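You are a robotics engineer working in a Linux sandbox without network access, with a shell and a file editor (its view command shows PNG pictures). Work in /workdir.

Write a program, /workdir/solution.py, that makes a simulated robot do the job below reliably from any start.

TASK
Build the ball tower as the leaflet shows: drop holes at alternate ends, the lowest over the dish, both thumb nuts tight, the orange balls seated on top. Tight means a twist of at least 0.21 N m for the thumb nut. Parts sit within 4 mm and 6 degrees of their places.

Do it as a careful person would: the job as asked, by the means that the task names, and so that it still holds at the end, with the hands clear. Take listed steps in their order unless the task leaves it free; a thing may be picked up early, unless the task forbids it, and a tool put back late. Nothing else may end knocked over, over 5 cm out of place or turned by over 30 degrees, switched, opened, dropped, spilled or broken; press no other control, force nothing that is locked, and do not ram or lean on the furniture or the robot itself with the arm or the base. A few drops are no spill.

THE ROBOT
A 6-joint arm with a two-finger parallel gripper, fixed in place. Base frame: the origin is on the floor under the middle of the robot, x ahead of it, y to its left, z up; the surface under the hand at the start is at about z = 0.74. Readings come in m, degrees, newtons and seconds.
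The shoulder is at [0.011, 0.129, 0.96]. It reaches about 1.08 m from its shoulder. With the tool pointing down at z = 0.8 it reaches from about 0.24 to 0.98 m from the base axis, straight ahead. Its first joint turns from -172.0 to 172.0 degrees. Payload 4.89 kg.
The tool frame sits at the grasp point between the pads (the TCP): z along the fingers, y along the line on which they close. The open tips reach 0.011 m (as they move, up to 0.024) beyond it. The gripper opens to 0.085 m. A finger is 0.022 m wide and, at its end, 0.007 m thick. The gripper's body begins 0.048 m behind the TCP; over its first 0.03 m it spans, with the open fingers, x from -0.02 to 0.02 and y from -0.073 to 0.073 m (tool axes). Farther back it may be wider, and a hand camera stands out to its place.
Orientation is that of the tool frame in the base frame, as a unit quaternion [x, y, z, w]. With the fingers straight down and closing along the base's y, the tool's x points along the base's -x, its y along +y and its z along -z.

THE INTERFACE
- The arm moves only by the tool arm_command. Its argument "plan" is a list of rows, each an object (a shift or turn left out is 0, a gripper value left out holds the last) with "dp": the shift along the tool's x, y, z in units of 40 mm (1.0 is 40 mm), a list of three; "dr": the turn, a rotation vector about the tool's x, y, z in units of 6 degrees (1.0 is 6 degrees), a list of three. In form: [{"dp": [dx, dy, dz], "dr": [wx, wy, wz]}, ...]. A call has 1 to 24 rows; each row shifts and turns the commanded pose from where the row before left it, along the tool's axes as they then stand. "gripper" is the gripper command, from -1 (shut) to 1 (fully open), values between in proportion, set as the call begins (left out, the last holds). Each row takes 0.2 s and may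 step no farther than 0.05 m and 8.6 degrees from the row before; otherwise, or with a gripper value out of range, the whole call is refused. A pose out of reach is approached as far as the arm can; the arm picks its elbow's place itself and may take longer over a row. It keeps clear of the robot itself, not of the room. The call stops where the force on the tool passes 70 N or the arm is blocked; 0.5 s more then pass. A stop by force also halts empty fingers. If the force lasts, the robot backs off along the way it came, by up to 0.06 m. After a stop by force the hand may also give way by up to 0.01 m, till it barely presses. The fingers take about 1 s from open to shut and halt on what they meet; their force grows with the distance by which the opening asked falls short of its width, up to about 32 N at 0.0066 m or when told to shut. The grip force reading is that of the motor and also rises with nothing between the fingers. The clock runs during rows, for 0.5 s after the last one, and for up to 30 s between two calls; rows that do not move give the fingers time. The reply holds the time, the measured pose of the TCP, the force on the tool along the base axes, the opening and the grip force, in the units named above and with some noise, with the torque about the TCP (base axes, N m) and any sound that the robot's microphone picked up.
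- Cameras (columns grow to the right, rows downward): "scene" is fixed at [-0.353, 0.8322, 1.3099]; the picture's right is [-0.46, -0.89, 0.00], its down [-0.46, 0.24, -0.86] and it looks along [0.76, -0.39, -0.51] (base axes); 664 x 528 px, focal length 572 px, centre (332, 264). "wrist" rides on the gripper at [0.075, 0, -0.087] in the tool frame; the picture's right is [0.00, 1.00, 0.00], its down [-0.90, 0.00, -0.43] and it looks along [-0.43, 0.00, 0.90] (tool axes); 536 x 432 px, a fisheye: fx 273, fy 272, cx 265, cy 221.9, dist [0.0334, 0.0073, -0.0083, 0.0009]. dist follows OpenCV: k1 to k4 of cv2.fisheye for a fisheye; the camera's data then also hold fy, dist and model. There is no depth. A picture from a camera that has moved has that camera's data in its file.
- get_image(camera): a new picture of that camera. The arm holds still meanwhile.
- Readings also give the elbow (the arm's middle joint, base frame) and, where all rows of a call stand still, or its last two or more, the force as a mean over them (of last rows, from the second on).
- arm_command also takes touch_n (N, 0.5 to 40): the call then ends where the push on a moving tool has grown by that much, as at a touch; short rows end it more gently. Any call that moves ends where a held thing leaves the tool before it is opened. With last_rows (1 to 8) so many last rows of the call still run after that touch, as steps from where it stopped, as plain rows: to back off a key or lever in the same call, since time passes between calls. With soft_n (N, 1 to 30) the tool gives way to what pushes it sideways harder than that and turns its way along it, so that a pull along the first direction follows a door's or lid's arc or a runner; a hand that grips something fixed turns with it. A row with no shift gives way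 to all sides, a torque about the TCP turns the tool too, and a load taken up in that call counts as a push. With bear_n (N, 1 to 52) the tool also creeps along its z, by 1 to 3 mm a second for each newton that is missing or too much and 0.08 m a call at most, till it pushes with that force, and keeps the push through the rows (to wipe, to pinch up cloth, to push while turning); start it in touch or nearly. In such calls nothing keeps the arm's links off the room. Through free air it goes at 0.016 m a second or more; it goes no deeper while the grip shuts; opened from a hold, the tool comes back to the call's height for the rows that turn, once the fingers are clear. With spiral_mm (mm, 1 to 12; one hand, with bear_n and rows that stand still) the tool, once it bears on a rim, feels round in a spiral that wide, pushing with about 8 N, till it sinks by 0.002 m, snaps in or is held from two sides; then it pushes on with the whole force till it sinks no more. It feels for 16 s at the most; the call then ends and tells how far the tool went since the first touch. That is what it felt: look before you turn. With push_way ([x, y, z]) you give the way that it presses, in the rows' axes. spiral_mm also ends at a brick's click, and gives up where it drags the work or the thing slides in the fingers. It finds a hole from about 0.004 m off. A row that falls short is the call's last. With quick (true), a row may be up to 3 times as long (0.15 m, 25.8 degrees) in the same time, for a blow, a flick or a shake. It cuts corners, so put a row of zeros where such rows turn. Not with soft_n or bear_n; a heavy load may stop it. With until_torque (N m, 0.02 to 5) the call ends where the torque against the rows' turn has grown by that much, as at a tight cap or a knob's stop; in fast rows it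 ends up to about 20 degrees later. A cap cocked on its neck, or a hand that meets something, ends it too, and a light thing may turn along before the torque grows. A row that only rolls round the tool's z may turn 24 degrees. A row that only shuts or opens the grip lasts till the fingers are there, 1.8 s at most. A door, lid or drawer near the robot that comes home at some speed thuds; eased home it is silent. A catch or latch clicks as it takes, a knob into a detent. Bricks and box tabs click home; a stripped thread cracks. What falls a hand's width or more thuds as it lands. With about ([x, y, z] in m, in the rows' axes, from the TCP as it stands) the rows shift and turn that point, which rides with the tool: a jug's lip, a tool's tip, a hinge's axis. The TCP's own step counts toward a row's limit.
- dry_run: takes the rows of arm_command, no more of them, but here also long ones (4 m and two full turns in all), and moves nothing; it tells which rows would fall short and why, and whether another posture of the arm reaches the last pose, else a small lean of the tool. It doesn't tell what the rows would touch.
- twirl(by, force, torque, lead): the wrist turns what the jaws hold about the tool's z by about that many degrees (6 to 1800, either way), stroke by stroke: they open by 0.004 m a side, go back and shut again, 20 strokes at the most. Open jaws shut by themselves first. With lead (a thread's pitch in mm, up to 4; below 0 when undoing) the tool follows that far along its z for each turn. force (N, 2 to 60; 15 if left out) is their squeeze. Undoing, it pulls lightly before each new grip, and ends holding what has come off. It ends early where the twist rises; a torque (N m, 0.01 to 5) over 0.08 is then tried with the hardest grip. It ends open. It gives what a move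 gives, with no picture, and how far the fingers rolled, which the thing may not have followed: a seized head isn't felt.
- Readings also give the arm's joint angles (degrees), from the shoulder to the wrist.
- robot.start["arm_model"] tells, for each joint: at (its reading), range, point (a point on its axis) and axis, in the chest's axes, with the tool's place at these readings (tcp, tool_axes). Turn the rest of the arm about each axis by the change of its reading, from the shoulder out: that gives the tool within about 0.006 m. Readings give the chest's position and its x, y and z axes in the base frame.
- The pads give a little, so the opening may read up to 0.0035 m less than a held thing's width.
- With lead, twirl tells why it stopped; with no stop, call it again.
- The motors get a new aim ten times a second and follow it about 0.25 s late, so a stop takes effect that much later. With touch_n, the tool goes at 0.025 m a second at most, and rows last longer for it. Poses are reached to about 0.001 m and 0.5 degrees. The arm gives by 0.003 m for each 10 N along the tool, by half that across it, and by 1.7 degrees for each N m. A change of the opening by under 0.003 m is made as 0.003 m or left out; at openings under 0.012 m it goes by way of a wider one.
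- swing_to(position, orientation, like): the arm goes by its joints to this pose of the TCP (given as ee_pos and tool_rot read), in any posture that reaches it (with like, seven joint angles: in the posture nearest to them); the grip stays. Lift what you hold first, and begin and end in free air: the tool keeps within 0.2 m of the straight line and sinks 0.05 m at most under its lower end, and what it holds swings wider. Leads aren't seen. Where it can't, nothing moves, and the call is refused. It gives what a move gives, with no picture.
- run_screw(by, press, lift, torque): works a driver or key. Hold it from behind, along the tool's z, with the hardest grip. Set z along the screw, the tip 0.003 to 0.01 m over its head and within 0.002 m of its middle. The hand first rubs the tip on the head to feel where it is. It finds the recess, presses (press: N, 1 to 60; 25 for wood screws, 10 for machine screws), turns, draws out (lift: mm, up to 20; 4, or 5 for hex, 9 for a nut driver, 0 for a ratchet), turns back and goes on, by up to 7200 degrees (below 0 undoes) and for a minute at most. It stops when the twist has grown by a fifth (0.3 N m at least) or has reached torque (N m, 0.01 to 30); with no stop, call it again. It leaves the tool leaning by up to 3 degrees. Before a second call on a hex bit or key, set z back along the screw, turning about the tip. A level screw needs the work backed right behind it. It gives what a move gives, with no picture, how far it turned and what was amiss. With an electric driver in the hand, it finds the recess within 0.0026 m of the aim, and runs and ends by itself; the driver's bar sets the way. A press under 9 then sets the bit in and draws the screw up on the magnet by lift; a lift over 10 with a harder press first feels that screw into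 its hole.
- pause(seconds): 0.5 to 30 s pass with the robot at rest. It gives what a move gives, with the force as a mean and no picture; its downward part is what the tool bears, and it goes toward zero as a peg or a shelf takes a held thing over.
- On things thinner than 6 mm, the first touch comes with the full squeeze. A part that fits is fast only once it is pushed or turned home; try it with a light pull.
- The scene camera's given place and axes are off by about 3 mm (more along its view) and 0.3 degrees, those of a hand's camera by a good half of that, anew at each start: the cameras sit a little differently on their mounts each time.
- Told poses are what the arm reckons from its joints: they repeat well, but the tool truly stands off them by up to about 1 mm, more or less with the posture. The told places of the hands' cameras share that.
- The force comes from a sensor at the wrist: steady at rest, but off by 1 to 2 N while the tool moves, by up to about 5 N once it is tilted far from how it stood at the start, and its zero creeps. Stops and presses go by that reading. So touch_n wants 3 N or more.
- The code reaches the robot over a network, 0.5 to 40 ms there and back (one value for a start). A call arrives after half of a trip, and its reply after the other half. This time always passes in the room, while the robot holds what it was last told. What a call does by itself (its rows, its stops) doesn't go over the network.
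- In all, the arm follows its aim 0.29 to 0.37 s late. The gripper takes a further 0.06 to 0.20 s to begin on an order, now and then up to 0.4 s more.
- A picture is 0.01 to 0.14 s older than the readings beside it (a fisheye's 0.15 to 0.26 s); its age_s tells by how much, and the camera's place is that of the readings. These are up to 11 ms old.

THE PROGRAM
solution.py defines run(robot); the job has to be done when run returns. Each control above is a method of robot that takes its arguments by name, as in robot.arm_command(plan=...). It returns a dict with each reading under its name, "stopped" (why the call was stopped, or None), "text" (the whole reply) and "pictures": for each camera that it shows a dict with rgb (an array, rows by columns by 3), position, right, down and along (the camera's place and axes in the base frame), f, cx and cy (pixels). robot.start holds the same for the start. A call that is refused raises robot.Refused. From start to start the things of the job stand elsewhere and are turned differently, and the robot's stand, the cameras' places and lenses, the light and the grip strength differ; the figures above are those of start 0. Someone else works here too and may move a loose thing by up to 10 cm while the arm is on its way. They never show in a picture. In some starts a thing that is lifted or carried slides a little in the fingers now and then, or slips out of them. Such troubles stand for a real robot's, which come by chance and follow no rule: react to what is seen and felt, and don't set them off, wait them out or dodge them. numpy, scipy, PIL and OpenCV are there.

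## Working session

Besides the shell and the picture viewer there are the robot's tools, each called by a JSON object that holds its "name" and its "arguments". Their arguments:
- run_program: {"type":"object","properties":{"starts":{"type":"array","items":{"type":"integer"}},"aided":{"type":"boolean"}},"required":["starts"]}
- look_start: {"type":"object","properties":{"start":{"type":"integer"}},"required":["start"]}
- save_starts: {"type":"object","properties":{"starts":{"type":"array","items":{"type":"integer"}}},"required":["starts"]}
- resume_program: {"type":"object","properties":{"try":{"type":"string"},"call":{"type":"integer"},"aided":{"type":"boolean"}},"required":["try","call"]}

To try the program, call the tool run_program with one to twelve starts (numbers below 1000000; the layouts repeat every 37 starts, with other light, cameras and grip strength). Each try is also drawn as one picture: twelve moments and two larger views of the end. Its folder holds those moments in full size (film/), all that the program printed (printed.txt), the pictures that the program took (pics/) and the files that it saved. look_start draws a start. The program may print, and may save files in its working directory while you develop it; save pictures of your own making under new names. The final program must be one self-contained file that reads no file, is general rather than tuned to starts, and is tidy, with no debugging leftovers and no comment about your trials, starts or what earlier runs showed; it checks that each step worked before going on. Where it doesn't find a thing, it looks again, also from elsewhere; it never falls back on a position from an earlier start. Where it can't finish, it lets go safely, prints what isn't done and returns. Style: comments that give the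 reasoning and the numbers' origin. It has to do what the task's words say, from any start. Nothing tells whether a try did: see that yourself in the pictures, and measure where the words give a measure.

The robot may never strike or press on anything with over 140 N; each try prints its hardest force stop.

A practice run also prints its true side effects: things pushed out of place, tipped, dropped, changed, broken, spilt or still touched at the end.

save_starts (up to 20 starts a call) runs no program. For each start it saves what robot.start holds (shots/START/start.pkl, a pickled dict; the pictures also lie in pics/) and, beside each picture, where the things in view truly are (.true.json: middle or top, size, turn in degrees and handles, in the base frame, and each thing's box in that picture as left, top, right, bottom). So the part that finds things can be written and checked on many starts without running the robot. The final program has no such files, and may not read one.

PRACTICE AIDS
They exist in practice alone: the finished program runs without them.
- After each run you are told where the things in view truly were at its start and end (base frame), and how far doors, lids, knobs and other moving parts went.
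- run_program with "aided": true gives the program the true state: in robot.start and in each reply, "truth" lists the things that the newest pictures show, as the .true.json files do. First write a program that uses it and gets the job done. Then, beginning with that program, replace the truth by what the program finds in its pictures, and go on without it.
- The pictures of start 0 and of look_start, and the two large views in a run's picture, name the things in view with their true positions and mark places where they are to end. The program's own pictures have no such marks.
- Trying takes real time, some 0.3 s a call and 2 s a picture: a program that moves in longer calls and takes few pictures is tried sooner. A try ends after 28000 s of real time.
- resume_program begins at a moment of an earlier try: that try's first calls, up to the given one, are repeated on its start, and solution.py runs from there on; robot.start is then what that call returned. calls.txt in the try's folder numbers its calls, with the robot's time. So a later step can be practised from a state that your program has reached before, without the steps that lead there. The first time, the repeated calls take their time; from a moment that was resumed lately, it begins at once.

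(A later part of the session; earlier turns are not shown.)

```bash
cd /workdir && cat src/c_vision.py
```

```text
# --------------------------------------------------------------------------------------
# Pictures, outlines of the parts, and fitting the one to the other
# --------------------------------------------------------------------------------------

def camera_axes(picture):
    return np.column_stack([picture["right"], picture["down"], picture["along"]])


class Mount:
    """How the wrist camera sits in the tool's frame: as told, and how far that is off."""

    def __init__(self, picture, tcp, frame):
        self.told_place, self.told_axes = (picture["position"] - tcp) @ frame, frame.T @ camera_axes(picture)
        self.set(np.zeros(6))

    def set(self, error):
        self.error = error
        self.place, self.axes = self.told_place + self.told_axes @ error[:3], self.told_axes @ turn(error[3:])


class View:
    """A wrist picture. The camera is placed by the TCP's reading, so that what it sees and where
    the hand goes share the same errors; only its axes are told more finely than the tool's."""

    def __init__(self, picture, tcp, gap, mount):
        self.data, self.mount = picture, mount
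        self.tcp, self.frame = tcp, camera_axes(picture) @ mount.told_axes.T
        self.image = cv2.GaussianBlur(picture["rgb"].astype(np.float32), (0, 0), 0.6)
        self.free = self.unhidden(gap)
        # The share of each pixel's surroundings that is burnt out to white.
        self.glare = cv2.blur(np.float32(self.image.min(2) > 244), (25, 25))

    @property
    def eye(self):
        return self.tcp + self.frame @ self.mount.place

    @property
    def axes(self):
        return self.frame @ self.mount.axes

    def project(self, points):
        """Pixels of points, by OpenCV's fisheye model."""
        d = self.data
        local = (points - self.eye) @ self.axes
        radius = np.hypot(local[..., 0], local[..., 1])
        angle = np.minimum(np.arctan2(radius, local[..., 2]), 1.4)
        scale = angle * np.polyval([*d["dist"][::-1], 1], angle ** 2) / np.maximum(radius, 1e-9)
        return local[..., :2] * scale[..., None] * [d["f"], d["fy"]] + [d["cx"], d["cy"]]

    def unhidden(self, gap):
        """Mask of the pixels that show the room, not the hand or the lens's dark corners."""
        mask = np.zeros(self.image.shape[:2], np.uint8)
        cv2.circle(mask, (int(self.data["cx"]), int(self.data["cy"])), int(1.08 * self.data["f"]), 1, -1)
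        mask[:3], mask[-3:], mask[:, :3], mask[:, -3:] = 0, 0, 0, 0
        tip, half = tip_reach(gap), gap / 2
        # Boxes round a finger, the links behind it, and the palm: x reach, y from and to, z from and to.
        boxes = [(0.0115, half, half + 0.009, tip - 0.04, tip), (0.009, half, half + 0.017, tip - 0.04, tip - 0.012),
                 (0.02, half - 0.002, half + 0.046, tip - 0.06, tip - 0.038),
                 (0.02, half / 2 - 0.004, 0.073, -0.07, tip - 0.056), (0.021, 0, 0.04, -0.07, -0.05)]
        for (x, y0, y1, z0, z1), sign in itertools.product(boxes, (1, -1)):
            corners = np.array(list(itertools.product((-x, x), (sign * y0, sign * y1), (z0, z1))))
            pixels = self.project(self.tcp + corners @ self.frame.T)
            cv2.fillConvexPoly(mask, cv2.convexHull(np.int32(pixels + 0.5)), 0)
        return cv2.erode(mask, np.ones((3, 3), np.uint8))

    def without(self, solid):
        """This view with something in the foreground masked out."""
        twin = copy.copy(self)
        half = solid.half + [solid.radius + 0.001, solid.radius + 0.001, 0.001]
        if solid.radius:
            rim = np.vstack([arc(z * UP, half[0], 16)[:, :3] for z in (-half[2], half[2])])
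        else:
            rim = np.array(list(itertools.product(np.linspace(-1, 1, 9), (-1, 1), (-1, 1)))) * half
        twin.free = self.free.copy()
        cv2.fillConvexPoly(twin.free, cv2.convexHull(np.int32(self.project(solid.centre + rim @ solid.frame.T) + 0.5)), 0)
        return twin

    def index(self, pixels):
        pixels = np.clip(pixels + 0.5, 0, np.array(self.free.shape[::-1]) - 1).astype(int)
        return pixels[..., 1], pixels[..., 0]

    def shows(self, pixels):
        return self.free[self.index(pixels)] > 0

    def colours(self, pixels):
        flat = np.float32(pixels).reshape(-1, pixels.shape[-2], 2)
        return cv2.remap(self.image, flat, None, cv2.INTER_LINEAR).reshape(*pixels.shape[:-1], 3)


# An outline is a table with a row for each sample: the point, the direction along the
# edge, and its style: any edge, one that is darker on its left, a dark line or a bright line.
EDGE, HOLE, PRINT, RIM = range(4)


def segment(a, b, count, style=EDGE):
    a, b = np.array(a, float), np.array(b, float)
    points = a + ((np.arange(count) + 0.5) / count)[:, None] * (b - a)
    return np.column_stack([points, np.tile(unit(b - a), (count, 1)), np.full(count, style)])


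def arc(centre, radius, count, style=EDGE, middle=0.0, span=360.0):
    angles = middle + span * ((np.arange(count) + 0.5) / count - 0.5)
    return np.column_stack([centre + radius * heading(angles), heading(angles + 90), np.full(count, style)])


def slab_outline(eye, size, thickness):
    """Top edges of a slab, and the bottom edges of those sides that the eye sees."""
    corners = np.array([(1, -1, 0), (1, 1, 0), (-1, 1, 0), (-1, -1, 0)]) / 2 * size + size[2] * UP
    rows = []
    for a, b in zip(corners, np.roll(corners, -1, 0)):
        top = segment(a, b, int(np.linalg.norm(b - a) / 0.007) + 3)
        sight = eye - top[:, :3]
        # The angle that the side fills. Under 0.009 (2.5 px) its two edges blur into one.
        width = thickness * (sight @ np.cross(top[0, 3:6], UP)) / np.sum(sight ** 2, 1)
        bottom = top[width > 0.009]
        bottom[:, 2] -= thickness
        rows += [top[(width < 0.001) | (width > 0.009)], bottom]
    return np.vstack(rows)


def tube_outline(eye, radius, height, bore, count=24, style=HOLE):
    """A tube that stands on the origin: its two sides, its rims, and the bore's mouth."""
    toward, off = bearing(eye), np.hypot(*eye[:2])
    near = np.degrees(np.arccos(min(1, radius / max(off, 1e-6))))
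    rows = []
    for z, facing in ((height, eye[2] - height), (0, -eye[2])):
        rise = facing / np.linalg.norm(eye - z * UP)
        if rise > 0.2:
            mouth = arc(z * UP, bore, count * 2 // 3, style)
            mouth[:, 3:6] *= 1 if z else -1
            rows += [arc(z * UP, radius, count), mouth]
        elif near > 30:
            rows.append(arc(z * UP, radius, count // 3, EDGE, toward, 1.5 * near))
    sides = int(height * off / np.linalg.norm(eye) / 0.003)
    if near > 30 and sides:
        rows += [segment(foot, foot + height * UP, sides) for foot in radius * heading(toward + np.array([near, -near]))]
    return np.vstack(rows)


def ball_outline(eye, radius=0.0095):
    sight = eye - radius * UP
    axis = unit(sight)
    side = unit(np.cross(axis, [0.3, 1, 0]))
    frame = np.column_stack([side, np.cross(axis, side), axis])
    sine = radius / np.linalg.norm(sight)
    rows = arc(radius * sine * UP, radius * np.sqrt(1 - sine ** 2), 24)
    return np.column_stack([rows[:, :3] @ frame.T + radius * UP, rows[:, 3:6] @ frame.T, rows[:, 6]])


def ramp_outline(eye):
    top = BOXES["ramp"][2]
    rows = [slab_outline(eye, BOXES["ramp"], top)]
    rows += [arc([x, 0, top], 0.0044, 12, HOLE) for x in (-ROD_X, ROD_X)]
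    # The channel: square at its shallow end, round about the drop hole.
    rows += [segment([-0.0845, 0.0105, top], [-0.0845, -0.0105, top], 6), arc([DROP_X, 0, top], 0.0105, 12, HOLE, 0, 170)]
    rows += [segment([-0.06, y, top], [DROP_X, y, top], 14) for y in (-0.0105, 0.0105)]
    return np.vstack(rows)


def bar_outline(eye):
    top = BOXES["bar"][2]
    holes = [(-ROD_X, 0.0043), (ROD_X, 0.0043), (FUNNEL_X, 0.014), (SEATS_X[0], 0.006), (SEATS_X[1], 0.006)]
    return np.vstack([slab_outline(eye, BOXES["bar"], BAR_PLATE)]
                     + [arc([x, 0, top], radius, int(8 + 1200 * radius), HOLE) for x, radius in holes])


def base_outline(eye):
    top = BOXES["base"][2]
    return np.vstack([slab_outline(eye, BOXES["base"], top), arc([DROP_X, 0, top], 0.0264, 40, PRINT)])


def leaflet_outline(eye):
    """The leaflet's edges; its foot lies along x and it leans back toward y."""
    width, length, foot = BOXES["leaflet"]
    right, up = np.array([width / 2, 0, 0]), length * turn([LEAFLET_SLOPE, 0, 0])[:, 1]
    corners = np.array([-right, right, right + up, -right + up]) + foot * UP
    return np.vstack([segment(a, b, 25) for a, b in zip(corners, np.roll(corners, -1, 0))])


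def nut_outline(eye):
    """Only the upper face: the lower edge is rounded and stands on a collar."""
    top = ROUND["nut"][1] * UP
    return np.vstack([arc(top, 0.0136, 32), arc(top, 0.0044, 20, HOLE)])


def rim_outline(eye, kind):
    """The white rim, 2.6 mm thick, of dish or funnel. From afar it is one line."""
    radius, height = ROUND[kind]
    if np.linalg.norm(eye) > 0.2:
        return arc(height * UP, radius - 0.0013, 40, RIM)
    outer = arc(height * UP, radius, 32, HOLE) * [1, 1, 1, -1, -1, -1, 1]
    return np.vstack([outer, arc(height * UP, radius - 0.0026, 32, HOLE)])


def funnel_outline(eye):
    """The rim, and both ends of the spout's bore as far as the eye can look in."""
    def seen_through(rows, radius, height):
        crossing = rows[:, :3] + (eye - rows[:, :3]) * (height - rows[:, 2:3]) / (eye[2] - rows[:, 2:3])
        return rows[np.hypot(*crossing.T[:2]) < radius - 0.001]

    (radius, height), bore, throat = ROUND["funnel"], 0.0104, 0.009
    spout = arc(throat * UP, bore, 24)
    if np.linalg.norm(eye) < 0.2:
        spout = np.vstack([spout, seen_through(arc(0 * UP, bore, 32), bore, throat)])
    return np.vstack([rim_outline(eye, "funnel"), seen_through(spout, radius - 0.0026, height)])


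OUTLINES = {
    "base": base_outline,
    "ramp": ramp_outline,
    "bar": bar_outline,
    "board": lambda eye: slab_outline(eye, BOXES["board"], BOXES["board"][2]),
    "leaflet": leaflet_outline,
    "spacer": lambda eye: tube_outline(eye, 0.0088, 0.024, 0.0044),
    "nut": nut_outline,
    "nut on rod": lambda eye: nut_outline(eye)[:32],       # the rod fills its bore
    "dish": lambda eye: rim_outline(eye, "dish"),
    "funnel": funnel_outline,
    "ball": ball_outline,
}


class Part:
    """A thing of the kit. Its origin is the middle of its underside; long parts lie along their x."""

    def __init__(self, kind, origin, frame=np.eye(3), name=None):
        self.kind, self.name, self.shape = kind, name or kind, kind
        self.origin, self.frame = np.array(origin, float), frame
        self.match = 0.0

    def at(self, *local):
        return self.origin + np.array(local).squeeze() @ self.frame.T

    def moved(self, change, pivot=None):
        """A copy, shifted by change[:3] and turned by change[3:] (base axes) about a point."""
        pivot = self.centre if pivot is None else pivot
        spin = turn(change[3:])
        return self.carried(pivot + change[:3] - spin @ pivot, spin)

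    def carried(self, point, frame):
        """Where a part that is given in the tool's frame is, with the tool at this pose."""
        twin = copy.copy(self)
        twin.origin, twin.frame = point + frame @ self.origin, frame @ self.frame
        return twin

    def in_tool(self, point, frame):
        return self.carried(-point @ frame, frame.T)

    @property
    def yaw(self):
        return bearing(self.frame[:, 0])

    @property
    def height(self):
        return (BOXES.get(self.kind) or ROUND[self.kind])[-1]

    @property
    def centre(self):
        return self.at(0, 0, self.height / 2)

    @property
    def lying(self):
        return bool(self.frame[2, 2] < 0.85)

    @property
    def floor(self):
        """The height of its lowest point."""
        if self.kind in ROUND:
            return self.origin[2] + min(z * self.frame[2, 2] - r * np.hypot(*self.frame[2, :2]) for r, z in PROFILES[self.kind])
        return self.centre[2] - np.abs(self.frame[2]) @ BOXES[self.kind] / 2

    def outline(self, eye):
        return OUTLINES[self.shape](eye)

    def solid(self):
        if self.kind == "leaflet":
            # The face, and the stand behind it as a thick slab.
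            frame, half = self.frame @ turn([LEAFLET_SLOPE, 0, 0]), np.array([*BOXES["leaflet"][:2], 0.15]) / 2
            return Solid(self.at(0, 0, self.height) + frame @ (half * [0, 1, -1]), frame, half)
        if self.kind in ROUND:
            return Solid(self.centre, self.frame, [0, 0, self.height / 2], ROUND[self.kind][0])
        return Solid(self.centre, self.frame, np.array(BOXES[self.kind]) / 2)


def resting(kind, point, yaw=0.0, tilt=0.0, floor=TABLE, name=None):
    """A part with its middle over a point. A round one is tilted toward yaw, a long one about its length."""
    part = Part(kind, 0 * UP, turn([0, 0, yaw]) @ turn([0, tilt, 0] if kind in ROUND else [tilt, 0, 0]), name)
    part.origin = np.append(point[:2] - part.centre[:2], floor - part.floor)
    return part


def in_sight(rows, eye, solids):
    """The samples of an outline that none of the solids hides from the eye."""
    for solid in solids:
        sights = rows[:, None, :3] + np.linspace(0, 1, 60)[:, None] * (eye - rows[:, None, :3])
        rows = rows[solid.distance(sights).min(1) > 0]
    return rows


class Tower(Part):
    """The base with its two rods, and the parts built onto it so far, in its own frame."""

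    def __init__(self, base):
        super().__init__("base", base.origin, base.frame)
        self.built, self.rods_only = [], False

    @property
    def stack(self):
        return max([self.height] + [part.origin[2] + part.height for part in self.built if part.kind in BOXES])

    def parts(self):
        return [part.carried(self.origin, self.frame) for part in self.built]

    def outline(self, eye):
        """The rods' upper ends, and the base's board and top level as far as the stack leaves them in sight."""
        top, rows = ROD_TOP - TABLE, []
        for foot in np.array([[-ROD_X, 0, 0], [ROD_X, 0, 0]]):
            rows.append(arc(foot + top * UP, ROD_RADIUS - 0.001, 16))       # inside the tip's chamfer
            for side in foot + ROD_RADIUS * heading(bearing(eye - foot) + np.array([88, -88])):
                rows.append(segment(side + (top - 0.002) * UP, side + (top - 0.06) * UP, 12))
        rows = np.vstack(rows + [base_outline(eye)] * (not self.rods_only))
        if self.stack > self.height:
            rows = in_sight(rows, eye, [Solid(self.stack / 2 * UP, np.eye(3), [0.122, 0.019, self.stack / 2])])
        for level in [part for part in self.built if part.kind in BOXES and not self.rods_only][-1:]:
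            own = level.outline((eye - level.origin) @ level.frame)
            own = np.column_stack([level.at(own[:, :3]), own[:, 3:6] @ level.frame.T, own[:, 6]])
            rows = np.vstack([rows, own[np.hypot(np.abs(own[:, 0]) - ROD_X, own[:, 1]) > 0.014]])
        return in_sight(rows, eye, [part.solid() for part in self.built if part.kind in ("nut", "ball", "funnel")])

    def solids(self):
        half = (ROD_TOP - TABLE) / 2
        rods = [Solid(self.at(x, 0, half), self.frame, [0, 0, half], ROD_RADIUS) for x in (-ROD_X, ROD_X)]
        others = [part.solid() for part in self.parts() if part.kind == "dish" or part.centre[2] > TABLE + self.stack]
        return rods + others + [self.solid(), self.stack_solid()]

    def stack_solid(self):
        return Solid(self.at(0, 0, self.stack / 2), self.frame, [0.12, 0.018, self.stack / 2])


def find_edges(part, view, reach):
    """Looks for the part's outline within reach pixels of where it should be.

    Gives, for the samples in view: their places on the part, the edge's normal in the
    picture, the pixel where the edge was found, its distance in pixels, and its clarity (0 to 1).
    """
    rows = part.outline((view.eye - part.origin) @ part.frame)
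    pixels = view.project(part.at(rows[:, :3]))
    along = unit(view.project(part.at(rows[:, :3] + 1e-4 * rows[:, 3:6])) - pixels)
    normal = along[:, ::-1] * [-1, 1]
    seen = view.shows(pixels + 2 * normal) & view.shows(pixels - 2 * normal)
    seen &= np.minimum(*(view.image[view.index(pixels + side * normal)].min(1) for side in (-2, 2))) < 246
    rows, pixels, normal = rows[seen], pixels[seen], normal[seen]
    if not len(rows):
        return np.zeros((0, 3)), normal, pixels, np.zeros(0), np.zeros(0)
    steps = np.arange(-np.ceil(2 * reach) - 5, np.ceil(2 * reach) + 6) / 2
    probes = pixels[:, None] + steps[None, :, None] * normal[:, None]
    profile = view.colours(probes)
    slope = profile[:, 5:-3] - profile[:, 3:-5]
    dip = (profile[:, 8:] + profile[:, :-8]).mean(2) / 2 - profile[:, 4:-4].mean(2)
    strength = np.choose(np.int32(rows[:, 6:]), [np.sqrt(np.mean(slope ** 2, 2)), slope.mean(2), dip, -dip])
    strength = np.maximum(strength, 0) * view.shows(probes[:, 4:-4])
    steps = steps[4:-4]
    peak = (strength[:, 1:-1] >= strength[:, :-2]) & (strength[:, 1:-1] >= strength[:, 2:])
    best = 1 + np.argmax(peak * np.sqrt(strength[:, 1:-1]) * np.exp(-(steps[1:-1] / reach) ** 2), 1)
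    index = np.arange(len(rows))
    before, top, after = (strength[index, best + k] for k in (-1, 0, 1))
    offset = steps[best] + np.clip(0.25 * (before - after) / np.minimum(before - 2 * top + after, -1e-6), -0.25, 0.25)
    # Grain alone gives slopes of about 2 grey levels a pixel, a plain edge 8 and more.
    clarity = np.clip((top - 2) / 6, 0, 1) * peak[index, best - 1]
    return rows[:, :3], normal, pixels + offset[:, None] * normal, offset, clarity


def misses(part, view, edges):
    places, normal, found = edges[:3]
    return np.sum((view.project(part.at(places).reshape(-1, 3)) - found) * normal, 1)


def edge_weights(edges, reach):
    offset, clarity = edges[3:]
    return np.sqrt(clarity / (1 + (offset / (0.35 * reach)) ** 2))


def match(part, views):
    """The share of the outline that has a clear edge within about a pixel."""
    edges = [find_edges(part, view, 1.5) for view in views]
    hits = np.concatenate([e[4] * np.exp(-(e[3] / 0.9) ** 2) for e in edges])
    return hits.sum() / (len(hits) + 4)


# Ways in which a part may differ from a guess: one row for each, scaled by how much is likely.
ON_TABLE = np.diag([0.02, 0.02, 0, 0, 0, 10.0])[[0, 1, 5]]


def fit(part, views, freedom=ON_TABLE, reaches=(6, 4, 2.5, 1.5, 1.5), pivot=None):
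    """Moves a copy of the part till its outline lies on the edges in the pictures."""
    amount = np.zeros(len(freedom))
    for reach in reaches:
        trials = [part.moved((amount + 1e-3 * nudge) @ freedom, pivot) for nudge in np.eye(len(freedom) + 1, len(freedom), -1)]
        rows = []
        for view in views:
            edges = find_edges(trials[0], view, reach)
            rows.append(np.column_stack([misses(trial, view, edges) for trial in trials]) * edge_weights(edges, reach)[:, None])
        rows = np.vstack(rows)
        slopes = (rows[:, 1:] - rows[:, :1]) / 1e-3
        amount -= np.linalg.solve(slopes.T @ slopes + np.eye(len(amount)), slopes.T @ rows[:, 0] + amount)
    result = part.moved(amount @ freedom, pivot)
    result.match = match(result, views)
    return result


def calibrate(sightings, mount):
    """Fits the camera's mount together with the parts; sightings pairs each part with its views.

    The part is first fitted in each view alone, so that the right edges are taken however far
    the views disagree.
    """
    parts, edges = [part for part, _ in sightings], []
    for part, seen_in in sightings:
        alone = [(fit(part, [view]), view) for view in seen_in]
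        edges.append([(view, find_edges(own, view, 1.5)) for own, view in alone if own.match > 0.65])
    spread = np.array([0.002] * 3 + [0.2] * 3)  # how far the told mount is said to be off

    def residuals(i, part):
        return np.concatenate([[]] + [edge_weights(e, 1.5) * misses(part, view, e) for view, e in edges[i]])

    def with_mount(change):
        mount.set(mount.error + change * spread)
        return [residuals(i, part) for i, part in enumerate(parts)]

    for tolerance in (100, 2, 1, 0.7):
        now = with_mount(np.zeros(6))
        nudged = [with_mount(1e-2 * step) for step in np.diff(np.eye(7, 6, -1), axis=0)]
        with_mount(-1e-2 * np.eye(6)[5])
        # Samples along one edge err alike, so they count for less against what was told.
        normal, right = 9 * np.eye(6 + 3 * len(parts)), np.zeros(6 + 3 * len(parts))
        right[:6] = 9 * mount.error / spread
        for i, part in enumerate(parts):
            slopes = np.column_stack([row[i] - now[i] for row in nudged]
                                     + [residuals(i, part.moved(1e-2 * way)) - now[i] for way in ON_TABLE]) / 1e-2
            weighted = slopes.T / (1 + (now[i] / tolerance) ** 2)
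            index = np.r_[:6, 6 + 3 * i:9 + 3 * i]
            normal[np.ix_(index, index)] += weighted @ slopes
            right[index] += weighted @ now[i]
        change = -np.linalg.solve(normal, right)
        parts = [part.moved(change[6 + 3 * i:9 + 3 * i] @ ON_TABLE) for i, part in enumerate(parts)]
        with_mount(change[:6])
    return parts
```

```bash
cd /workdir && cat src/d_find.py src/e_bench.py
```

```text
# --------------------------------------------------------------------------------------
# Finding things in a set of pictures
# --------------------------------------------------------------------------------------

def floor_under(points, supports):
    """The height that a thing over these points rests at: the table's, or the top of a flat support."""
    floor = np.full(points.shape[:-1], TABLE)
    for support in supports:
        over = np.all(np.abs((points - support.origin) @ support.frame)[..., :2] < np.array(BOXES[support.kind][:2]) / 2, -1)
        floor = np.maximum(floor, over * (support.origin[2] + support.height))
    return floor


class TopView:
    """Pictures blended into a map of what is at one height over table and supports: colours, and edges' directions."""

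    def __init__(self, views, height, cell=0.0015, supports=()):
        self.height, self.cell, self.supports = height, cell, supports
        # Each picture serves for a square about the place that it is aimed at.
        aims = np.array([view.eye + (view.eye[2] - height) * view.axes[:, 2] * [0.7, 0.7, 0] for view in views])
        spans = np.array([[min(0.36, 1.5 * (view.eye[2] - height))] for view in views])
        self.corner = np.min(aims - spans, 0)[:2]
        size = self.index(np.max(aims + spans, 0)) + 2
        self.colour, self.edges = np.zeros((*size, 3), np.float32), np.zeros(size, np.complex64)
        self.weight = np.full(size, 1e-9, np.float32)
        for view, first, last in zip(views, self.index(aims - spans), self.index(aims + spans)):
            window = np.s_[first[0]:last[0], first[1]:last[1]]
            points = self.place(np.moveaxis(np.mgrid[window], 0, -1))
            pixels = view.project(points)
            colour = view.colours(pixels)
            # Steep sights count most: they show the least of the things' sides.
            slant = np.sum((points - view.eye)[..., :2] ** 2, -1) / (view.eye[2] - height) ** 2
            weight = cv2.blur(cv2.erode(np.float32(view.shows(pixels)), np.ones((13, 13))), (9, 9))
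            weight *= np.exp(-slant / 0.15 - 4 * view.glare[view.index(pixels)])
            level = np.log(cv2.GaussianBlur(colour, (0, 0), 0.7) + 20)
            # Squaring the gradient makes an edge the same whichever side is the brighter.
            square = np.mean((np.gradient(level, axis=0) + 1j * np.gradient(level, axis=1)) ** 2, 2)
            steep = np.sqrt(np.abs(square)) + 1e-9
            self.edges[window] += weight * square / steep ** 2 * np.clip((steep - 0.012) / 0.035, 0, 1)
            self.colour[window] += weight[..., None] * colour
            self.weight[window] += weight
        self.edges /= self.weight
        self.colour /= self.weight[..., None]

    def index(self, points):
        return np.int32((points[..., :2] - self.corner) / self.cell + 0.5)

    def place(self, index):
        points = np.insert(self.corner + index * self.cell, 2, self.height, axis=-1)
        points[..., 2] += floor_under(points, self.supports) - TABLE
        return points

    def search(self, pieces, yaws, count):
        """The best places (point, yaw, score) for a shape whose pieces all have to lie on edges."""
        reach = max(np.hypot(rows[:, 0], rows[:, 1]).max() for rows in pieces)
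        shrink = 3 if reach > 0.05 else 1
        field = ndimage.gaussian_filter(self.edges, 0.6 * shrink)[::shrink, ::shrink]
        (height, width), cell = field.shape, self.cell * shrink
        margin = int(reach / cell) + 2
        real, imaginary = np.pad(field.real, margin), np.pad(field.imag, margin)
        best, best_yaw = np.zeros(field.shape, np.float32), np.zeros(field.shape)
        for yaw in yaws:
            score, spin = 1.0, turn([0, 0, yaw]).T
            for rows in pieces:
                total = np.zeros(field.shape, np.float32)
                for (i, j, _), (x, y, _) in zip(np.int32(rows[:, :3] @ spin / cell + margin + 0.5), rows[:, 3:6] @ spin):
                    window = np.s_[i:i + height, j:j + width]
                    total += cv2.addWeighted(real[window], y * y - x * x, imaginary[window], -2 * x * y, 0)
                score = score * np.maximum(total / len(rows), 0.02)
            best_yaw[score > best] = yaw
            best = np.maximum(best, score)
        best **= 1 / len(pieces)
        peaks = np.argwhere((best == ndimage.maximum_filter(best, 9)) & (best > 0.1))
        peaks = peaks[np.argsort(-best[tuple(peaks.T)])[:count]]
        return [(self.place(peak * shrink), best_yaw[tuple(peak)], best[tuple(peak)]) for peak in peaks]

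    def table_colour(self):
        """Most of what is plain and right under the camera is table."""
        return np.median(self.colour[(self.weight > 0.3 * self.weight.max()) & (np.abs(self.edges) < 0.05)], 0)


def box_pieces(size):
    x, y = size[0] / 2, size[1] / 2
    return [segment([-x, y, 0], [x, y, 0], 14), segment([-x, -y, 0], [x, -y, 0], 14),
            np.vstack([segment([end, -y, 0], [end, y, 0], 4) for end in (-x, x)])]


def ring_pieces(radius):
    return [arc(0 * UP, radius, 8, EDGE, middle, 120) for middle in (0, 120, 240)]


def steepest(views, point, count=3):
    """The views that show a point best: from nearly above, and without glare."""
    showing = [view for view in views if view.shows(view.project(point))]
    return sorted(showing, key=lambda view: 0.3 * view.glare[view.index(view.project(point))] - unit(view.eye - point)[2])[:count]


def tint(part, places, views, white):
    """Hue (degrees), saturation and brightness, against the table's, of places on a part."""
    colours = []
    for view in views:
        pixels = view.project(part.at(places))
        colours += list(view.colours(pixels[None])[0][view.shows(pixels)])
    colour = np.median(colours or [white], 0) / white
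    return cv2.cvtColor(np.float32(colour)[None, None], cv2.COLOR_RGB2HSV)[0, 0]


def spot(x, z, radius):
    return arc([x, 0, z], radius, 12)[:, :3]


def fit_streak(part, views):
    """Fits a lying spacer. It mirrors the grey table, so it shows only by the gleam along its back."""
    groups = [segment([x, 0, 0], [x + 0.008, 0, 0], 4) for x in (-0.012, -0.004, 0.004)]
    groups += [segment([-0.012, y, 0], [0.012, y, 0], 4) for y in (-0.009, 0.009)]
    groups += [segment([x, -0.003, 0], [x, 0.003, 0], 4) for x in (-0.015, 0.015)]
    groups += [arc(0 * UP, 0.023, 4, EDGE, middle, 60) for middle in range(0, 360, 60)]
    places = np.vstack(groups)
    centre, yaw = part.centre, bearing(part.frame[:, 2])
    for step, turn_step in ((0.002, 6), (0.0007, 2)):
        poses = np.array(list(itertools.product(range(-3, 4), repeat=3))) * [step, step, turn_step] + [*centre[:2], yaw]
        points = (np.insert(poses[:, :2], 2, centre[2] + 0.007, axis=1)[:, None]
                  + places[:, :1] * heading(poses[:, 2:]) + places[:, 1:2] * heading(poses[:, 2:] + 90))
        # In the blue channel the wooden tray, too, is darker than the gleam.
        level = np.log(np.stack([view.colours(view.project(points))[..., 2] for view in views]) + 10)
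        level = level.reshape(len(views), len(poses), -1, 4).mean(-1)
        contrast = level[..., :3].min(-1) - level[..., 3:].max(-1)
        best = np.argmax((contrast + 2 * (level[..., :3].mean(-1) - level[..., 3:7].mean(-1))).mean(0))
        centre[:2], yaw = poses[best, :2], poses[best, 2]
    result = resting("spacer", centre, yaw, 90, part.floor)
    result.match = np.mean(np.clip(contrast[:, best] / 0.25, -1, 1))
    return result


def refit(part, views):
    """The part as these views show it, if it lies within a few pixels of where it was thought to."""
    if part.lying:
        return fit_streak(part, views)
    return fit(part, views, reaches=(16, 12, 8, 6, 4, 2.5) if part.kind == "leaflet" else (8, 5, 3, 2, 1.5, 1.5))


def fit_propped(part, views):
    """Fits a long part that may have come to lie across others."""
    scales = np.diag([0.02, 0.02, 0.006, 2.0, 3.0, 10.0])
    freedom = np.hstack([scales[:, :3] @ part.frame.T, scales[:, 3:] @ part.frame.T])
    return max((fit(part.moved(np.append(rise * UP, pitch * part.frame[:, 1])), views, freedom, (8, 5, 3, 2, 1.5, 1.5))
                for rise, pitch in ((0.015, 0), (0.009, 4), (0.009, -4), (0.019, 9), (0.019, -9))), key=lambda part: part.match)


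def looks_right(part, views, white):
    """Whether the colours, too, are those of this kind. Names a ramp after its hue."""
    if part.kind == "ramp":
        hue, saturation, _ = tint(part, spot(0.093, part.height, 0.006), views, white)
        part.name = min(RAMPS, key=lambda name: abs(wrap(hue - RAMPS[name])))
        return saturation > 0.12
    if part.kind == "ball":
        hue, saturation, _ = tint(part, spot(0, part.height / 2, 0.004), views, white)
        return 10 < hue < 42 and saturation > 0.15 + tint(part, spot(0, 0, 0.016), views, white)[1]
    if part.kind == "leaflet":
        face = spot(0, 0, 0.1) @ turn([LEAFLET_SLOPE, 0, 0]).T + 0.12 * turn([LEAFLET_SLOPE, 0, 0])[:, 1]
        return part.match > 0.7 and tint(part, face, views, white)[2] > 1
    if part.lying:
        return tint(part, segment(0 * UP, part.height * UP, 12)[:, :3], views, white)[1] < 0.25
    if part.kind in ("spacer", "nut"):
        bore, face = (tint(part, spot(0, part.height, radius), views, white) for radius in (0.001, 0.0068))
        return bore[2] < 0.75 * face[2] and (part.kind == "nut" or face[1] < 0.25)
    if part.kind in ("dish", "funnel"):
        return tint(part, spot(0, part.height, 0.02), views, white)[1] < 0.25
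    # Pale wood burns out to white in strong light, so it goes by its outline alone.
    return part.match > 0.55


def guesses(kind, low, high, count):
    """Rough poses for a kind, from the top views at the low things' level and at the high ones'."""
    def on_table(point, yaw):
        return Part(kind, [*point[:2], TABLE], turn([0, 0, yaw]))

    if kind == "leaflet":
        foot = [segment([x, 0, 0], [x + 0.14, 0, 0], 8) for x in (-0.21, -0.07, 0.07)]
        return [[on_table(point, yaw + 180 * (heading(yaw + 90) @ point < 0))]
                for point, yaw, _ in low.search(foot, np.arange(0, 180, 2), 16)]
    if kind == "lying spacer":
        return [[resting("spacer", point, yaw, 90)] for point, yaw, _ in low.search(box_pieces((0.023, 0.009)), np.arange(0, 180, 15), 120)]
    top = high if (BOXES.get(kind) or ROUND[kind])[-1] > 0.02 else low
    if kind in BOXES:
        return [[on_table(point, yaw), on_table(point, yaw + 180)]
                for point, yaw, _ in top.search(box_pieces(BOXES[kind]), np.arange(0, 180, 3), count + 6)]
    pieces = ring_pieces(ROUND[kind][0]) + (ring_pieces(0.0044) if kind in ("spacer", "nut") else [])
    return [[on_table(point, 0)] for point, _, _ in top.search(pieces, [0], 2 * count + 14)]


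def find(wanted, views, known, agreeing=3, supports=()):
    """Finds up to so many things of each kind, apart from the known ones, best first.

    A find has to match in that many views at once, which rules out the leaflet's drawings.
    Round things are looked for on the table, on the parts' tray and on the supports.
    """
    low, high = (TopView(views, TABLE + height, supports=supports) for height in (0.012, 0.025))
    white, found = low.table_colour(), []

    def taken(part):
        return any(other.solid().distance(part.centre) < 0.004 or part.kind == "ramp" and other.name == part.name
                   for other in known + found if other.kind != "board")

    def set_down(part):
        if part.kind in ROUND:
            trays = [other for other in known + found if other.kind == "board"]
            rise = floor_under(part.centre, [*supports, *trays]) - TABLE
            # A ball lies in one of the tray's holes.
            part.origin[2] += rise - 0.0022 * (part.kind == "ball" and rise > 0)
        return part

    for kind in sorted(wanted, key=["leaflet", "base", "board", "ramp", "bar", "funnel", "dish", "nut", "ball", "spacer"].index):
        missing = wanted[kind]
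        for shape in [kind] + ["lying spacer"] * (kind == "spacer"):
            fitted = []
            for options in guesses(shape, low, high, missing) if missing else []:
                seen_in = steepest(views, options[0].centre, 6 if kind == "leaflet" else agreeing)
                options = [set_down(option) for option in options]
                if seen_in and not taken(options[0]):
                    part = max((refit(option, seen_in) for option in options), key=lambda p: p.match)
                    if kind in ("ramp", "bar") and agreeing > 1 and part.match < 0.65:
                        propped = max((fit_propped(option, seen_in) for option in options), key=lambda p: p.match)
                        part = propped if propped.match > max(part.match + 0.1, 0.6) else part
                    if part.match > 0.45 and looks_right(part, seen_in, white):
                        fitted.append(part)
            for part in sorted(fitted, key=lambda p: -p.match):
                if missing and not taken(part):
                    found.append(part)
                    missing -= 1
    return found


# --------------------------------------------------------------------------------------
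# What lies where, and how the hand can get at it
# --------------------------------------------------------------------------------------

class Bench:
    """The base with what is built on it, the loose things, and a map of the other clutter."""

    def __init__(self, kin):
        self.kin, self.base, self.things = kin, None, []
        self.map = self.room_map = self.table_spots = None
        self.failed_grips = []

    def note_clutter(self, views):
        """Whatever is not plain grey table and not a known thing counts as clutter."""
        self.map = top = TopView(views, TABLE + 0.008, 0.002)
        _, saturation, value = cv2.split(cv2.cvtColor(top.colour / top.table_colour(), cv2.COLOR_RGB2HSV))
        blocked = ndimage.binary_opening((np.abs(top.edges) > 0.7) | (saturation > 0.14) | (value > 1.5) | (value < 0.3))
        cells = np.argwhere(blocked)
        # Thin marks a little way from a known thing are its shadow's edge.
        reach = np.where(ndimage.binary_opening(blocked, iterations=3)[blocked], 0.014, 0.035)
        for part in [self.base] + self.things:
            blocked[tuple(cells[part.solid().distance(top.place(cells)) < reach].T)] = False
        self.room_map = ndimage.distance_transform_edt(np.pad(~blocked[1:-1, 1:-1], 1)) * top.cell
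        # Between the places where the kit lies there is sure to be table.
        ends = [part.at(x * (part.kind in BOXES), 0, 0) for part in [self.base] + self.things for x in (-0.09, 0.09)]
        inside = np.zeros(blocked.shape, np.uint8)
        cv2.fillConvexPoly(inside, cv2.convexHull(top.index(np.array(ends))[:, ::-1].copy()), 1)
        self.table_spots = top.place(7 * np.argwhere(inside[::7, ::7])) * [1, 1, 0] + TABLE * UP

    def room(self, points):
        """Distance over the table from these points to the nearest clutter."""
        index = np.clip(self.map.index(points), 0, np.array(self.room_map.shape) - 1)
        return self.room_map[index[..., 0], index[..., 1]]

    def solids(self, but=None):
        return [part.solid() for part in self.things if part is not but] + (self.base.solids() if self.base else [])

    def margin(self, points, solids):
        """Distance over the table from these points to anything at all."""
        low = points * [1, 1, 0] + (TABLE + 0.005) * UP
        return np.minimum.reduce([self.room(points)] + [solid.distance(low) for solid in solids])

    def free_spots(self, part, tilt=0.0):
        """Copies of a part that rest on bare table, the roomiest and handiest first, no two alike."""
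        long = part.kind in BOXES
        yaws = np.arange(0, 180, 15) if long else np.zeros(1)
        along = np.linspace(-0.11, 0.11, 9)[:, None, None] * heading(yaws) * long
        margins = self.margin(self.table_spots[:, None, None] + along, self.solids(but=part)).min(1)
        margins -= 0.018 if long else ROUND[part.kind][0]
        radii = np.hypot(*(self.table_spots - self.kin.origin).T[:2])
        by_tower = np.maximum(0, 0.25 - np.linalg.norm(self.table_spots - self.base.origin, axis=1))
        costs = (np.abs(radii - 0.6) + by_tower)[:, None] / 0.1 + np.maximum(0, 0.03 - margins) / 0.008
        costs[margins < 0.008] = np.inf
        while np.isfinite(costs.min()):
            i, j = np.unravel_index(np.argmin(costs), costs.shape)
            near = np.linalg.norm(self.table_spots - self.table_spots[i], axis=1) < 0.04
            costs[np.ix_(near, np.abs(wrap(2 * (yaws - yaws[j]))) < 50)] = np.inf
            yield [resting(part.kind, self.table_spots[i], yaws[j] + flip, tilt, name=part.name) for flip in (0, 180)[:1 + long]]

    def trouble(self, points, frames, gap, rise, solids):
        """For each hand pose, how tight it is to come down to it by rise: 0 is roomy, inf impossible."""
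        balls = hand_balls(gap)
        cost = np.zeros(len(points))
        for height in np.linspace(0, rise, 4):
            alive = np.flatnonzero(np.isfinite(cost))
            q = self.kin.joints(points[alive] + height * UP, frames[alive])
            reached = ~np.isnan(q[:, 0])
            cost[alive[~reached]] = np.inf
            alive, q = alive[reached], q[reached]
            hand, arm = clearance(self.kin, q, balls, solids)
            tight = 4 * np.maximum(0, 1 - hand / 0.008) ** 2 + 4 * np.maximum(0, 1 - arm / 0.025) ** 2
            # Stay off the last joint's stops and the stretched elbow, to leave room for corrections.
            tight += np.abs(q[:, 5]) / 400 + np.maximum(0, np.abs(q[:, 5]) - 150) / 15 + np.maximum(0, 22 - q[:, 2]) / 7
            cost[alive] = np.where((hand > 0.001) & (arm > 0.003), np.maximum(cost[alive], tight), np.inf)
        # The clutter is up to about 30 mm high.
        centres = points[:, None] + np.einsum("nij,mj->nmi", frames, balls[:, :3])
        gaps = np.maximum(self.room(centres), centres[..., 2] - TABLE - 0.03) - balls[:, 3]
        return cost + np.clip(1 - gaps.min(1) / 0.008, 0, 2)

    def best_pose(self, held, targets, gap, rise, but=None):
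        """The target that is the least trouble to put the held part at, and that trouble."""
        costs = self.trouble(*hand_poses(held, targets), gap, rise, self.solids(but))
        return targets[np.argmin(costs)], costs.min()


class Grip:
    """A way to hold a part: the hand's pose, its opening on the way down, and the width held."""

    def __init__(self, part, spot, frame, width, bite, opening, cost=0.0):
        self.part, self.frame, self.width, self.opening, self.cost = part, frame, width, opening, cost
        # The finger tips reach 5 mm past the spot, but their lowest corner, open or shut,
        # stays bite above what the part rests on.
        corners = np.array([(x, y * (gap / 2 + 0.007), tip_reach(gap))
                            for x in (-0.011, 0.011) for y in (-1, 1) for gap in (width, opening)])
        self.point = spot - (tip_reach(width) - 0.005) * frame[:, 2]
        self.point[2] = max(self.point[2], (part.floor if part.lying else spot[2]) + bite - np.min(corners @ frame[2]))
        self.held = part.in_tool(self.point, frame)
        self.spot = (spot - part.origin) @ part.frame + (0 if part.lying else part.height - 0.005) * UP   # between the pads

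    def is_like(self, other):
        return np.hypot(*(self.point - other.point)[:2]) < 0.012 and abs(self.frame[:, 1] @ other.frame[:, 1]) > 0.85


# How far above a part's underside the finger tips stay. On a spacer that clears the tray's
# pegs; on funnel and ball it clears the top bar once they are seated.
BITE = {"spacer": 0.012, "nut": 0.002, "dish": 0.003, "funnel": 0.013, "ball": 0.0045, "ramp": 0.002, "bar": 0.012,
        "base": 0.004}


def firm_grips(part):
    """Grips with the pads flat on the part's sides, so that it stays just as it lay."""
    if part.lying:
        return []
    leans = [0] if part.kind == "nut" else [0, 6, -6, 12, -12, 18, -18, 24, -24, 32, -32, 40, -40, 48, -48]
    if part.kind in ROUND:
        width = 2 * ROUND[part.kind][0]
        ways = [(azimuth, 0.0) for azimuth in range(0, 360, 15)]
    else:
        # Long parts are carried by their middle. The base is only dragged, so an end will do.
        offsets = (0, 0.11, -0.11) if part.kind == "base" else (-0.02, -0.035, -0.05, 0, 0.02, 0.035)
        width = BOXES[part.kind][1]
        ways = [(part.yaw + flip, sign * offset) for flip, sign in ((0, 1), (180, -1)) for offset in offsets]
    # The deeper a spacer sits in the fingers, the farther it may slide in them.
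    bites = [BITE[part.kind]] + [0.003] * int(part.kind == "spacer" and part.floor < TABLE + 0.002)
    return [Grip(part, part.at(offset, 0, 0), hand_frame(azimuth, lean), width, bite, min(width + play, OPEN),
                 abs(lean) / 12 + min(abs(offset) / 0.03, 2) + (play < 0.01) + bite / 0.01)
            for azimuth, offset in ways for lean in leans for play in (0.016, 0.007) for bite in bites]


def lying_grips(part):
    """Grips on a round part that is not upright. Leaning by about half a right angle toward
    the end that is to be the top, the hand stands it up by leaning as far the other way."""
    (radius, height), yaw = ROUND[part.kind], bearing(part.frame[:, 2])
    ends = [part] + [resting("spacer", part.centre, yaw + 180, 90, part.floor)] * (part.kind == "spacer")
    grips = [Grip(end, end.at(0, 0, height - min(0.01, radius)), hand_frame(bearing(end.frame[:, 2]) + flip, lean),
                  2 * radius, 0.0015, 2 * radius + play, abs(abs(lean + 7) - 45) / 20 + (play < 0.01))
             for end in ends for flip in (0, 180) for play in (0.016, 0.007)
             for lean in (-65, -58, -52, -45, -38, -20, 0, 12, 25, 32, 38, 45, 52)]
    # One that has rolled up against something can still be taken by its ends.
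    return grips + [Grip(part, part.centre + offset * part.frame[:, 1], hand_frame(yaw + flip, lean), height, 0.0015,
                         height + 0.012, 2 + abs(offset) / 0.005 + abs(lean) / 20)
                    for flip in (90, -90) for lean in (0, 20, -20, 40, -40) for offset in (0, 0.005, -0.005, 0.009, -0.009)]


def loose_grips(part):
    """Grips that are only good for moving a part to where a firm one can be had."""
    if part.lying:
        return lying_grips(part)
    if part.kind in ROUND:
        width = 2 * ROUND[part.kind][0]
        return [Grip(part, part.origin, hand_frame(azimuth, lean), width, BITE[part.kind], width + 0.014, abs(lean) / 12)
                for azimuth in range(0, 360, 15) for lean in range(-48, 49, 8)]
    width, grips = BOXES[part.kind][1], []
    for flip, lean, side, x in itertools.product((0, 180), range(-45, 46, 15), range(-36, 37, 4), (0, 0.03, -0.03, 0.06, -0.06, 0.09, -0.09)):
        frame, cost = hand_frame(part.yaw + flip, lean, side), abs(lean) / 20 + abs(side) / 6 + abs(x) / 0.04
        grip = Grip(part, part.at(x, 0, 0), frame, width, BITE[part.kind] * (side == 0) + 0.0015 * (side != 0), width + 0.01, cost)
        # Tipped sideways, the upper finger has to come down beside the part, too.
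        upper_tip = grip.point[2] + tip_reach(width) * frame[2, 2] + abs(frame[2, 1]) * width / 2 - 0.006 * abs(frame[2, 0])
        if upper_tip < part.origin[2] + part.height - 0.005:
            grips.append(grip)
        elif part.kind == "ramp" and 0 <= x <= 0.06 and abs(lean) <= 15:
            # Else it goes into the channel, and the two take the wall on the hand's side.
            wall = -np.sign(frame[:, 2] @ part.frame[:, 1]) * 0.0138
            grips.append(Grip(part, part.at(x, wall, 0), frame, 0.0065, 0.0015, 0.017, cost + 1))
    return grips


def hand_poses(held, targets):
    """Where the hand has to be for the held part to be at each target."""
    frames = np.array([target.frame @ held.frame.T for target in targets])
    return np.array([target.origin for target in targets]) - frames @ held.origin, frames


def hand_pose(held, target):
    return [table[0] for table in hand_poses(held, [target])]


def turned_ways(target):
    """A round part is as well placed however it is turned about the upright."""
    if target.kind not in ROUND:
        return [target]
    return [target.moved(np.array([0, 0, 0, 0, 0, yaw])) for yaw in range(0, 360, 15)]


def choose_grip(bench, part, grips, place_cost):
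    """The least troublesome grip, counting what place_cost makes of it; None if none will do."""
    costs = np.array([grip.cost + 3.0 * sum(grip.is_like(other) for other in bench.failed_grips) for grip in grips])
    for opening in {grip.opening for grip in grips}:
        some = [i for i, grip in enumerate(grips) if grip.opening == opening]
        costs[some] += bench.trouble(np.array([grips[i].point for i in some]), np.array([grips[i].frame for i in some]),
                                     opening, HOVER, bench.solids(but=part))
    best, least = None, np.inf
    for i in np.argsort(costs)[:250]:
        if costs[i] < least:
            total = costs[i] + place_cost(grips[i].held, grips[i].opening)
            if total < least:
                best, least = grips[i], total
    return best
```

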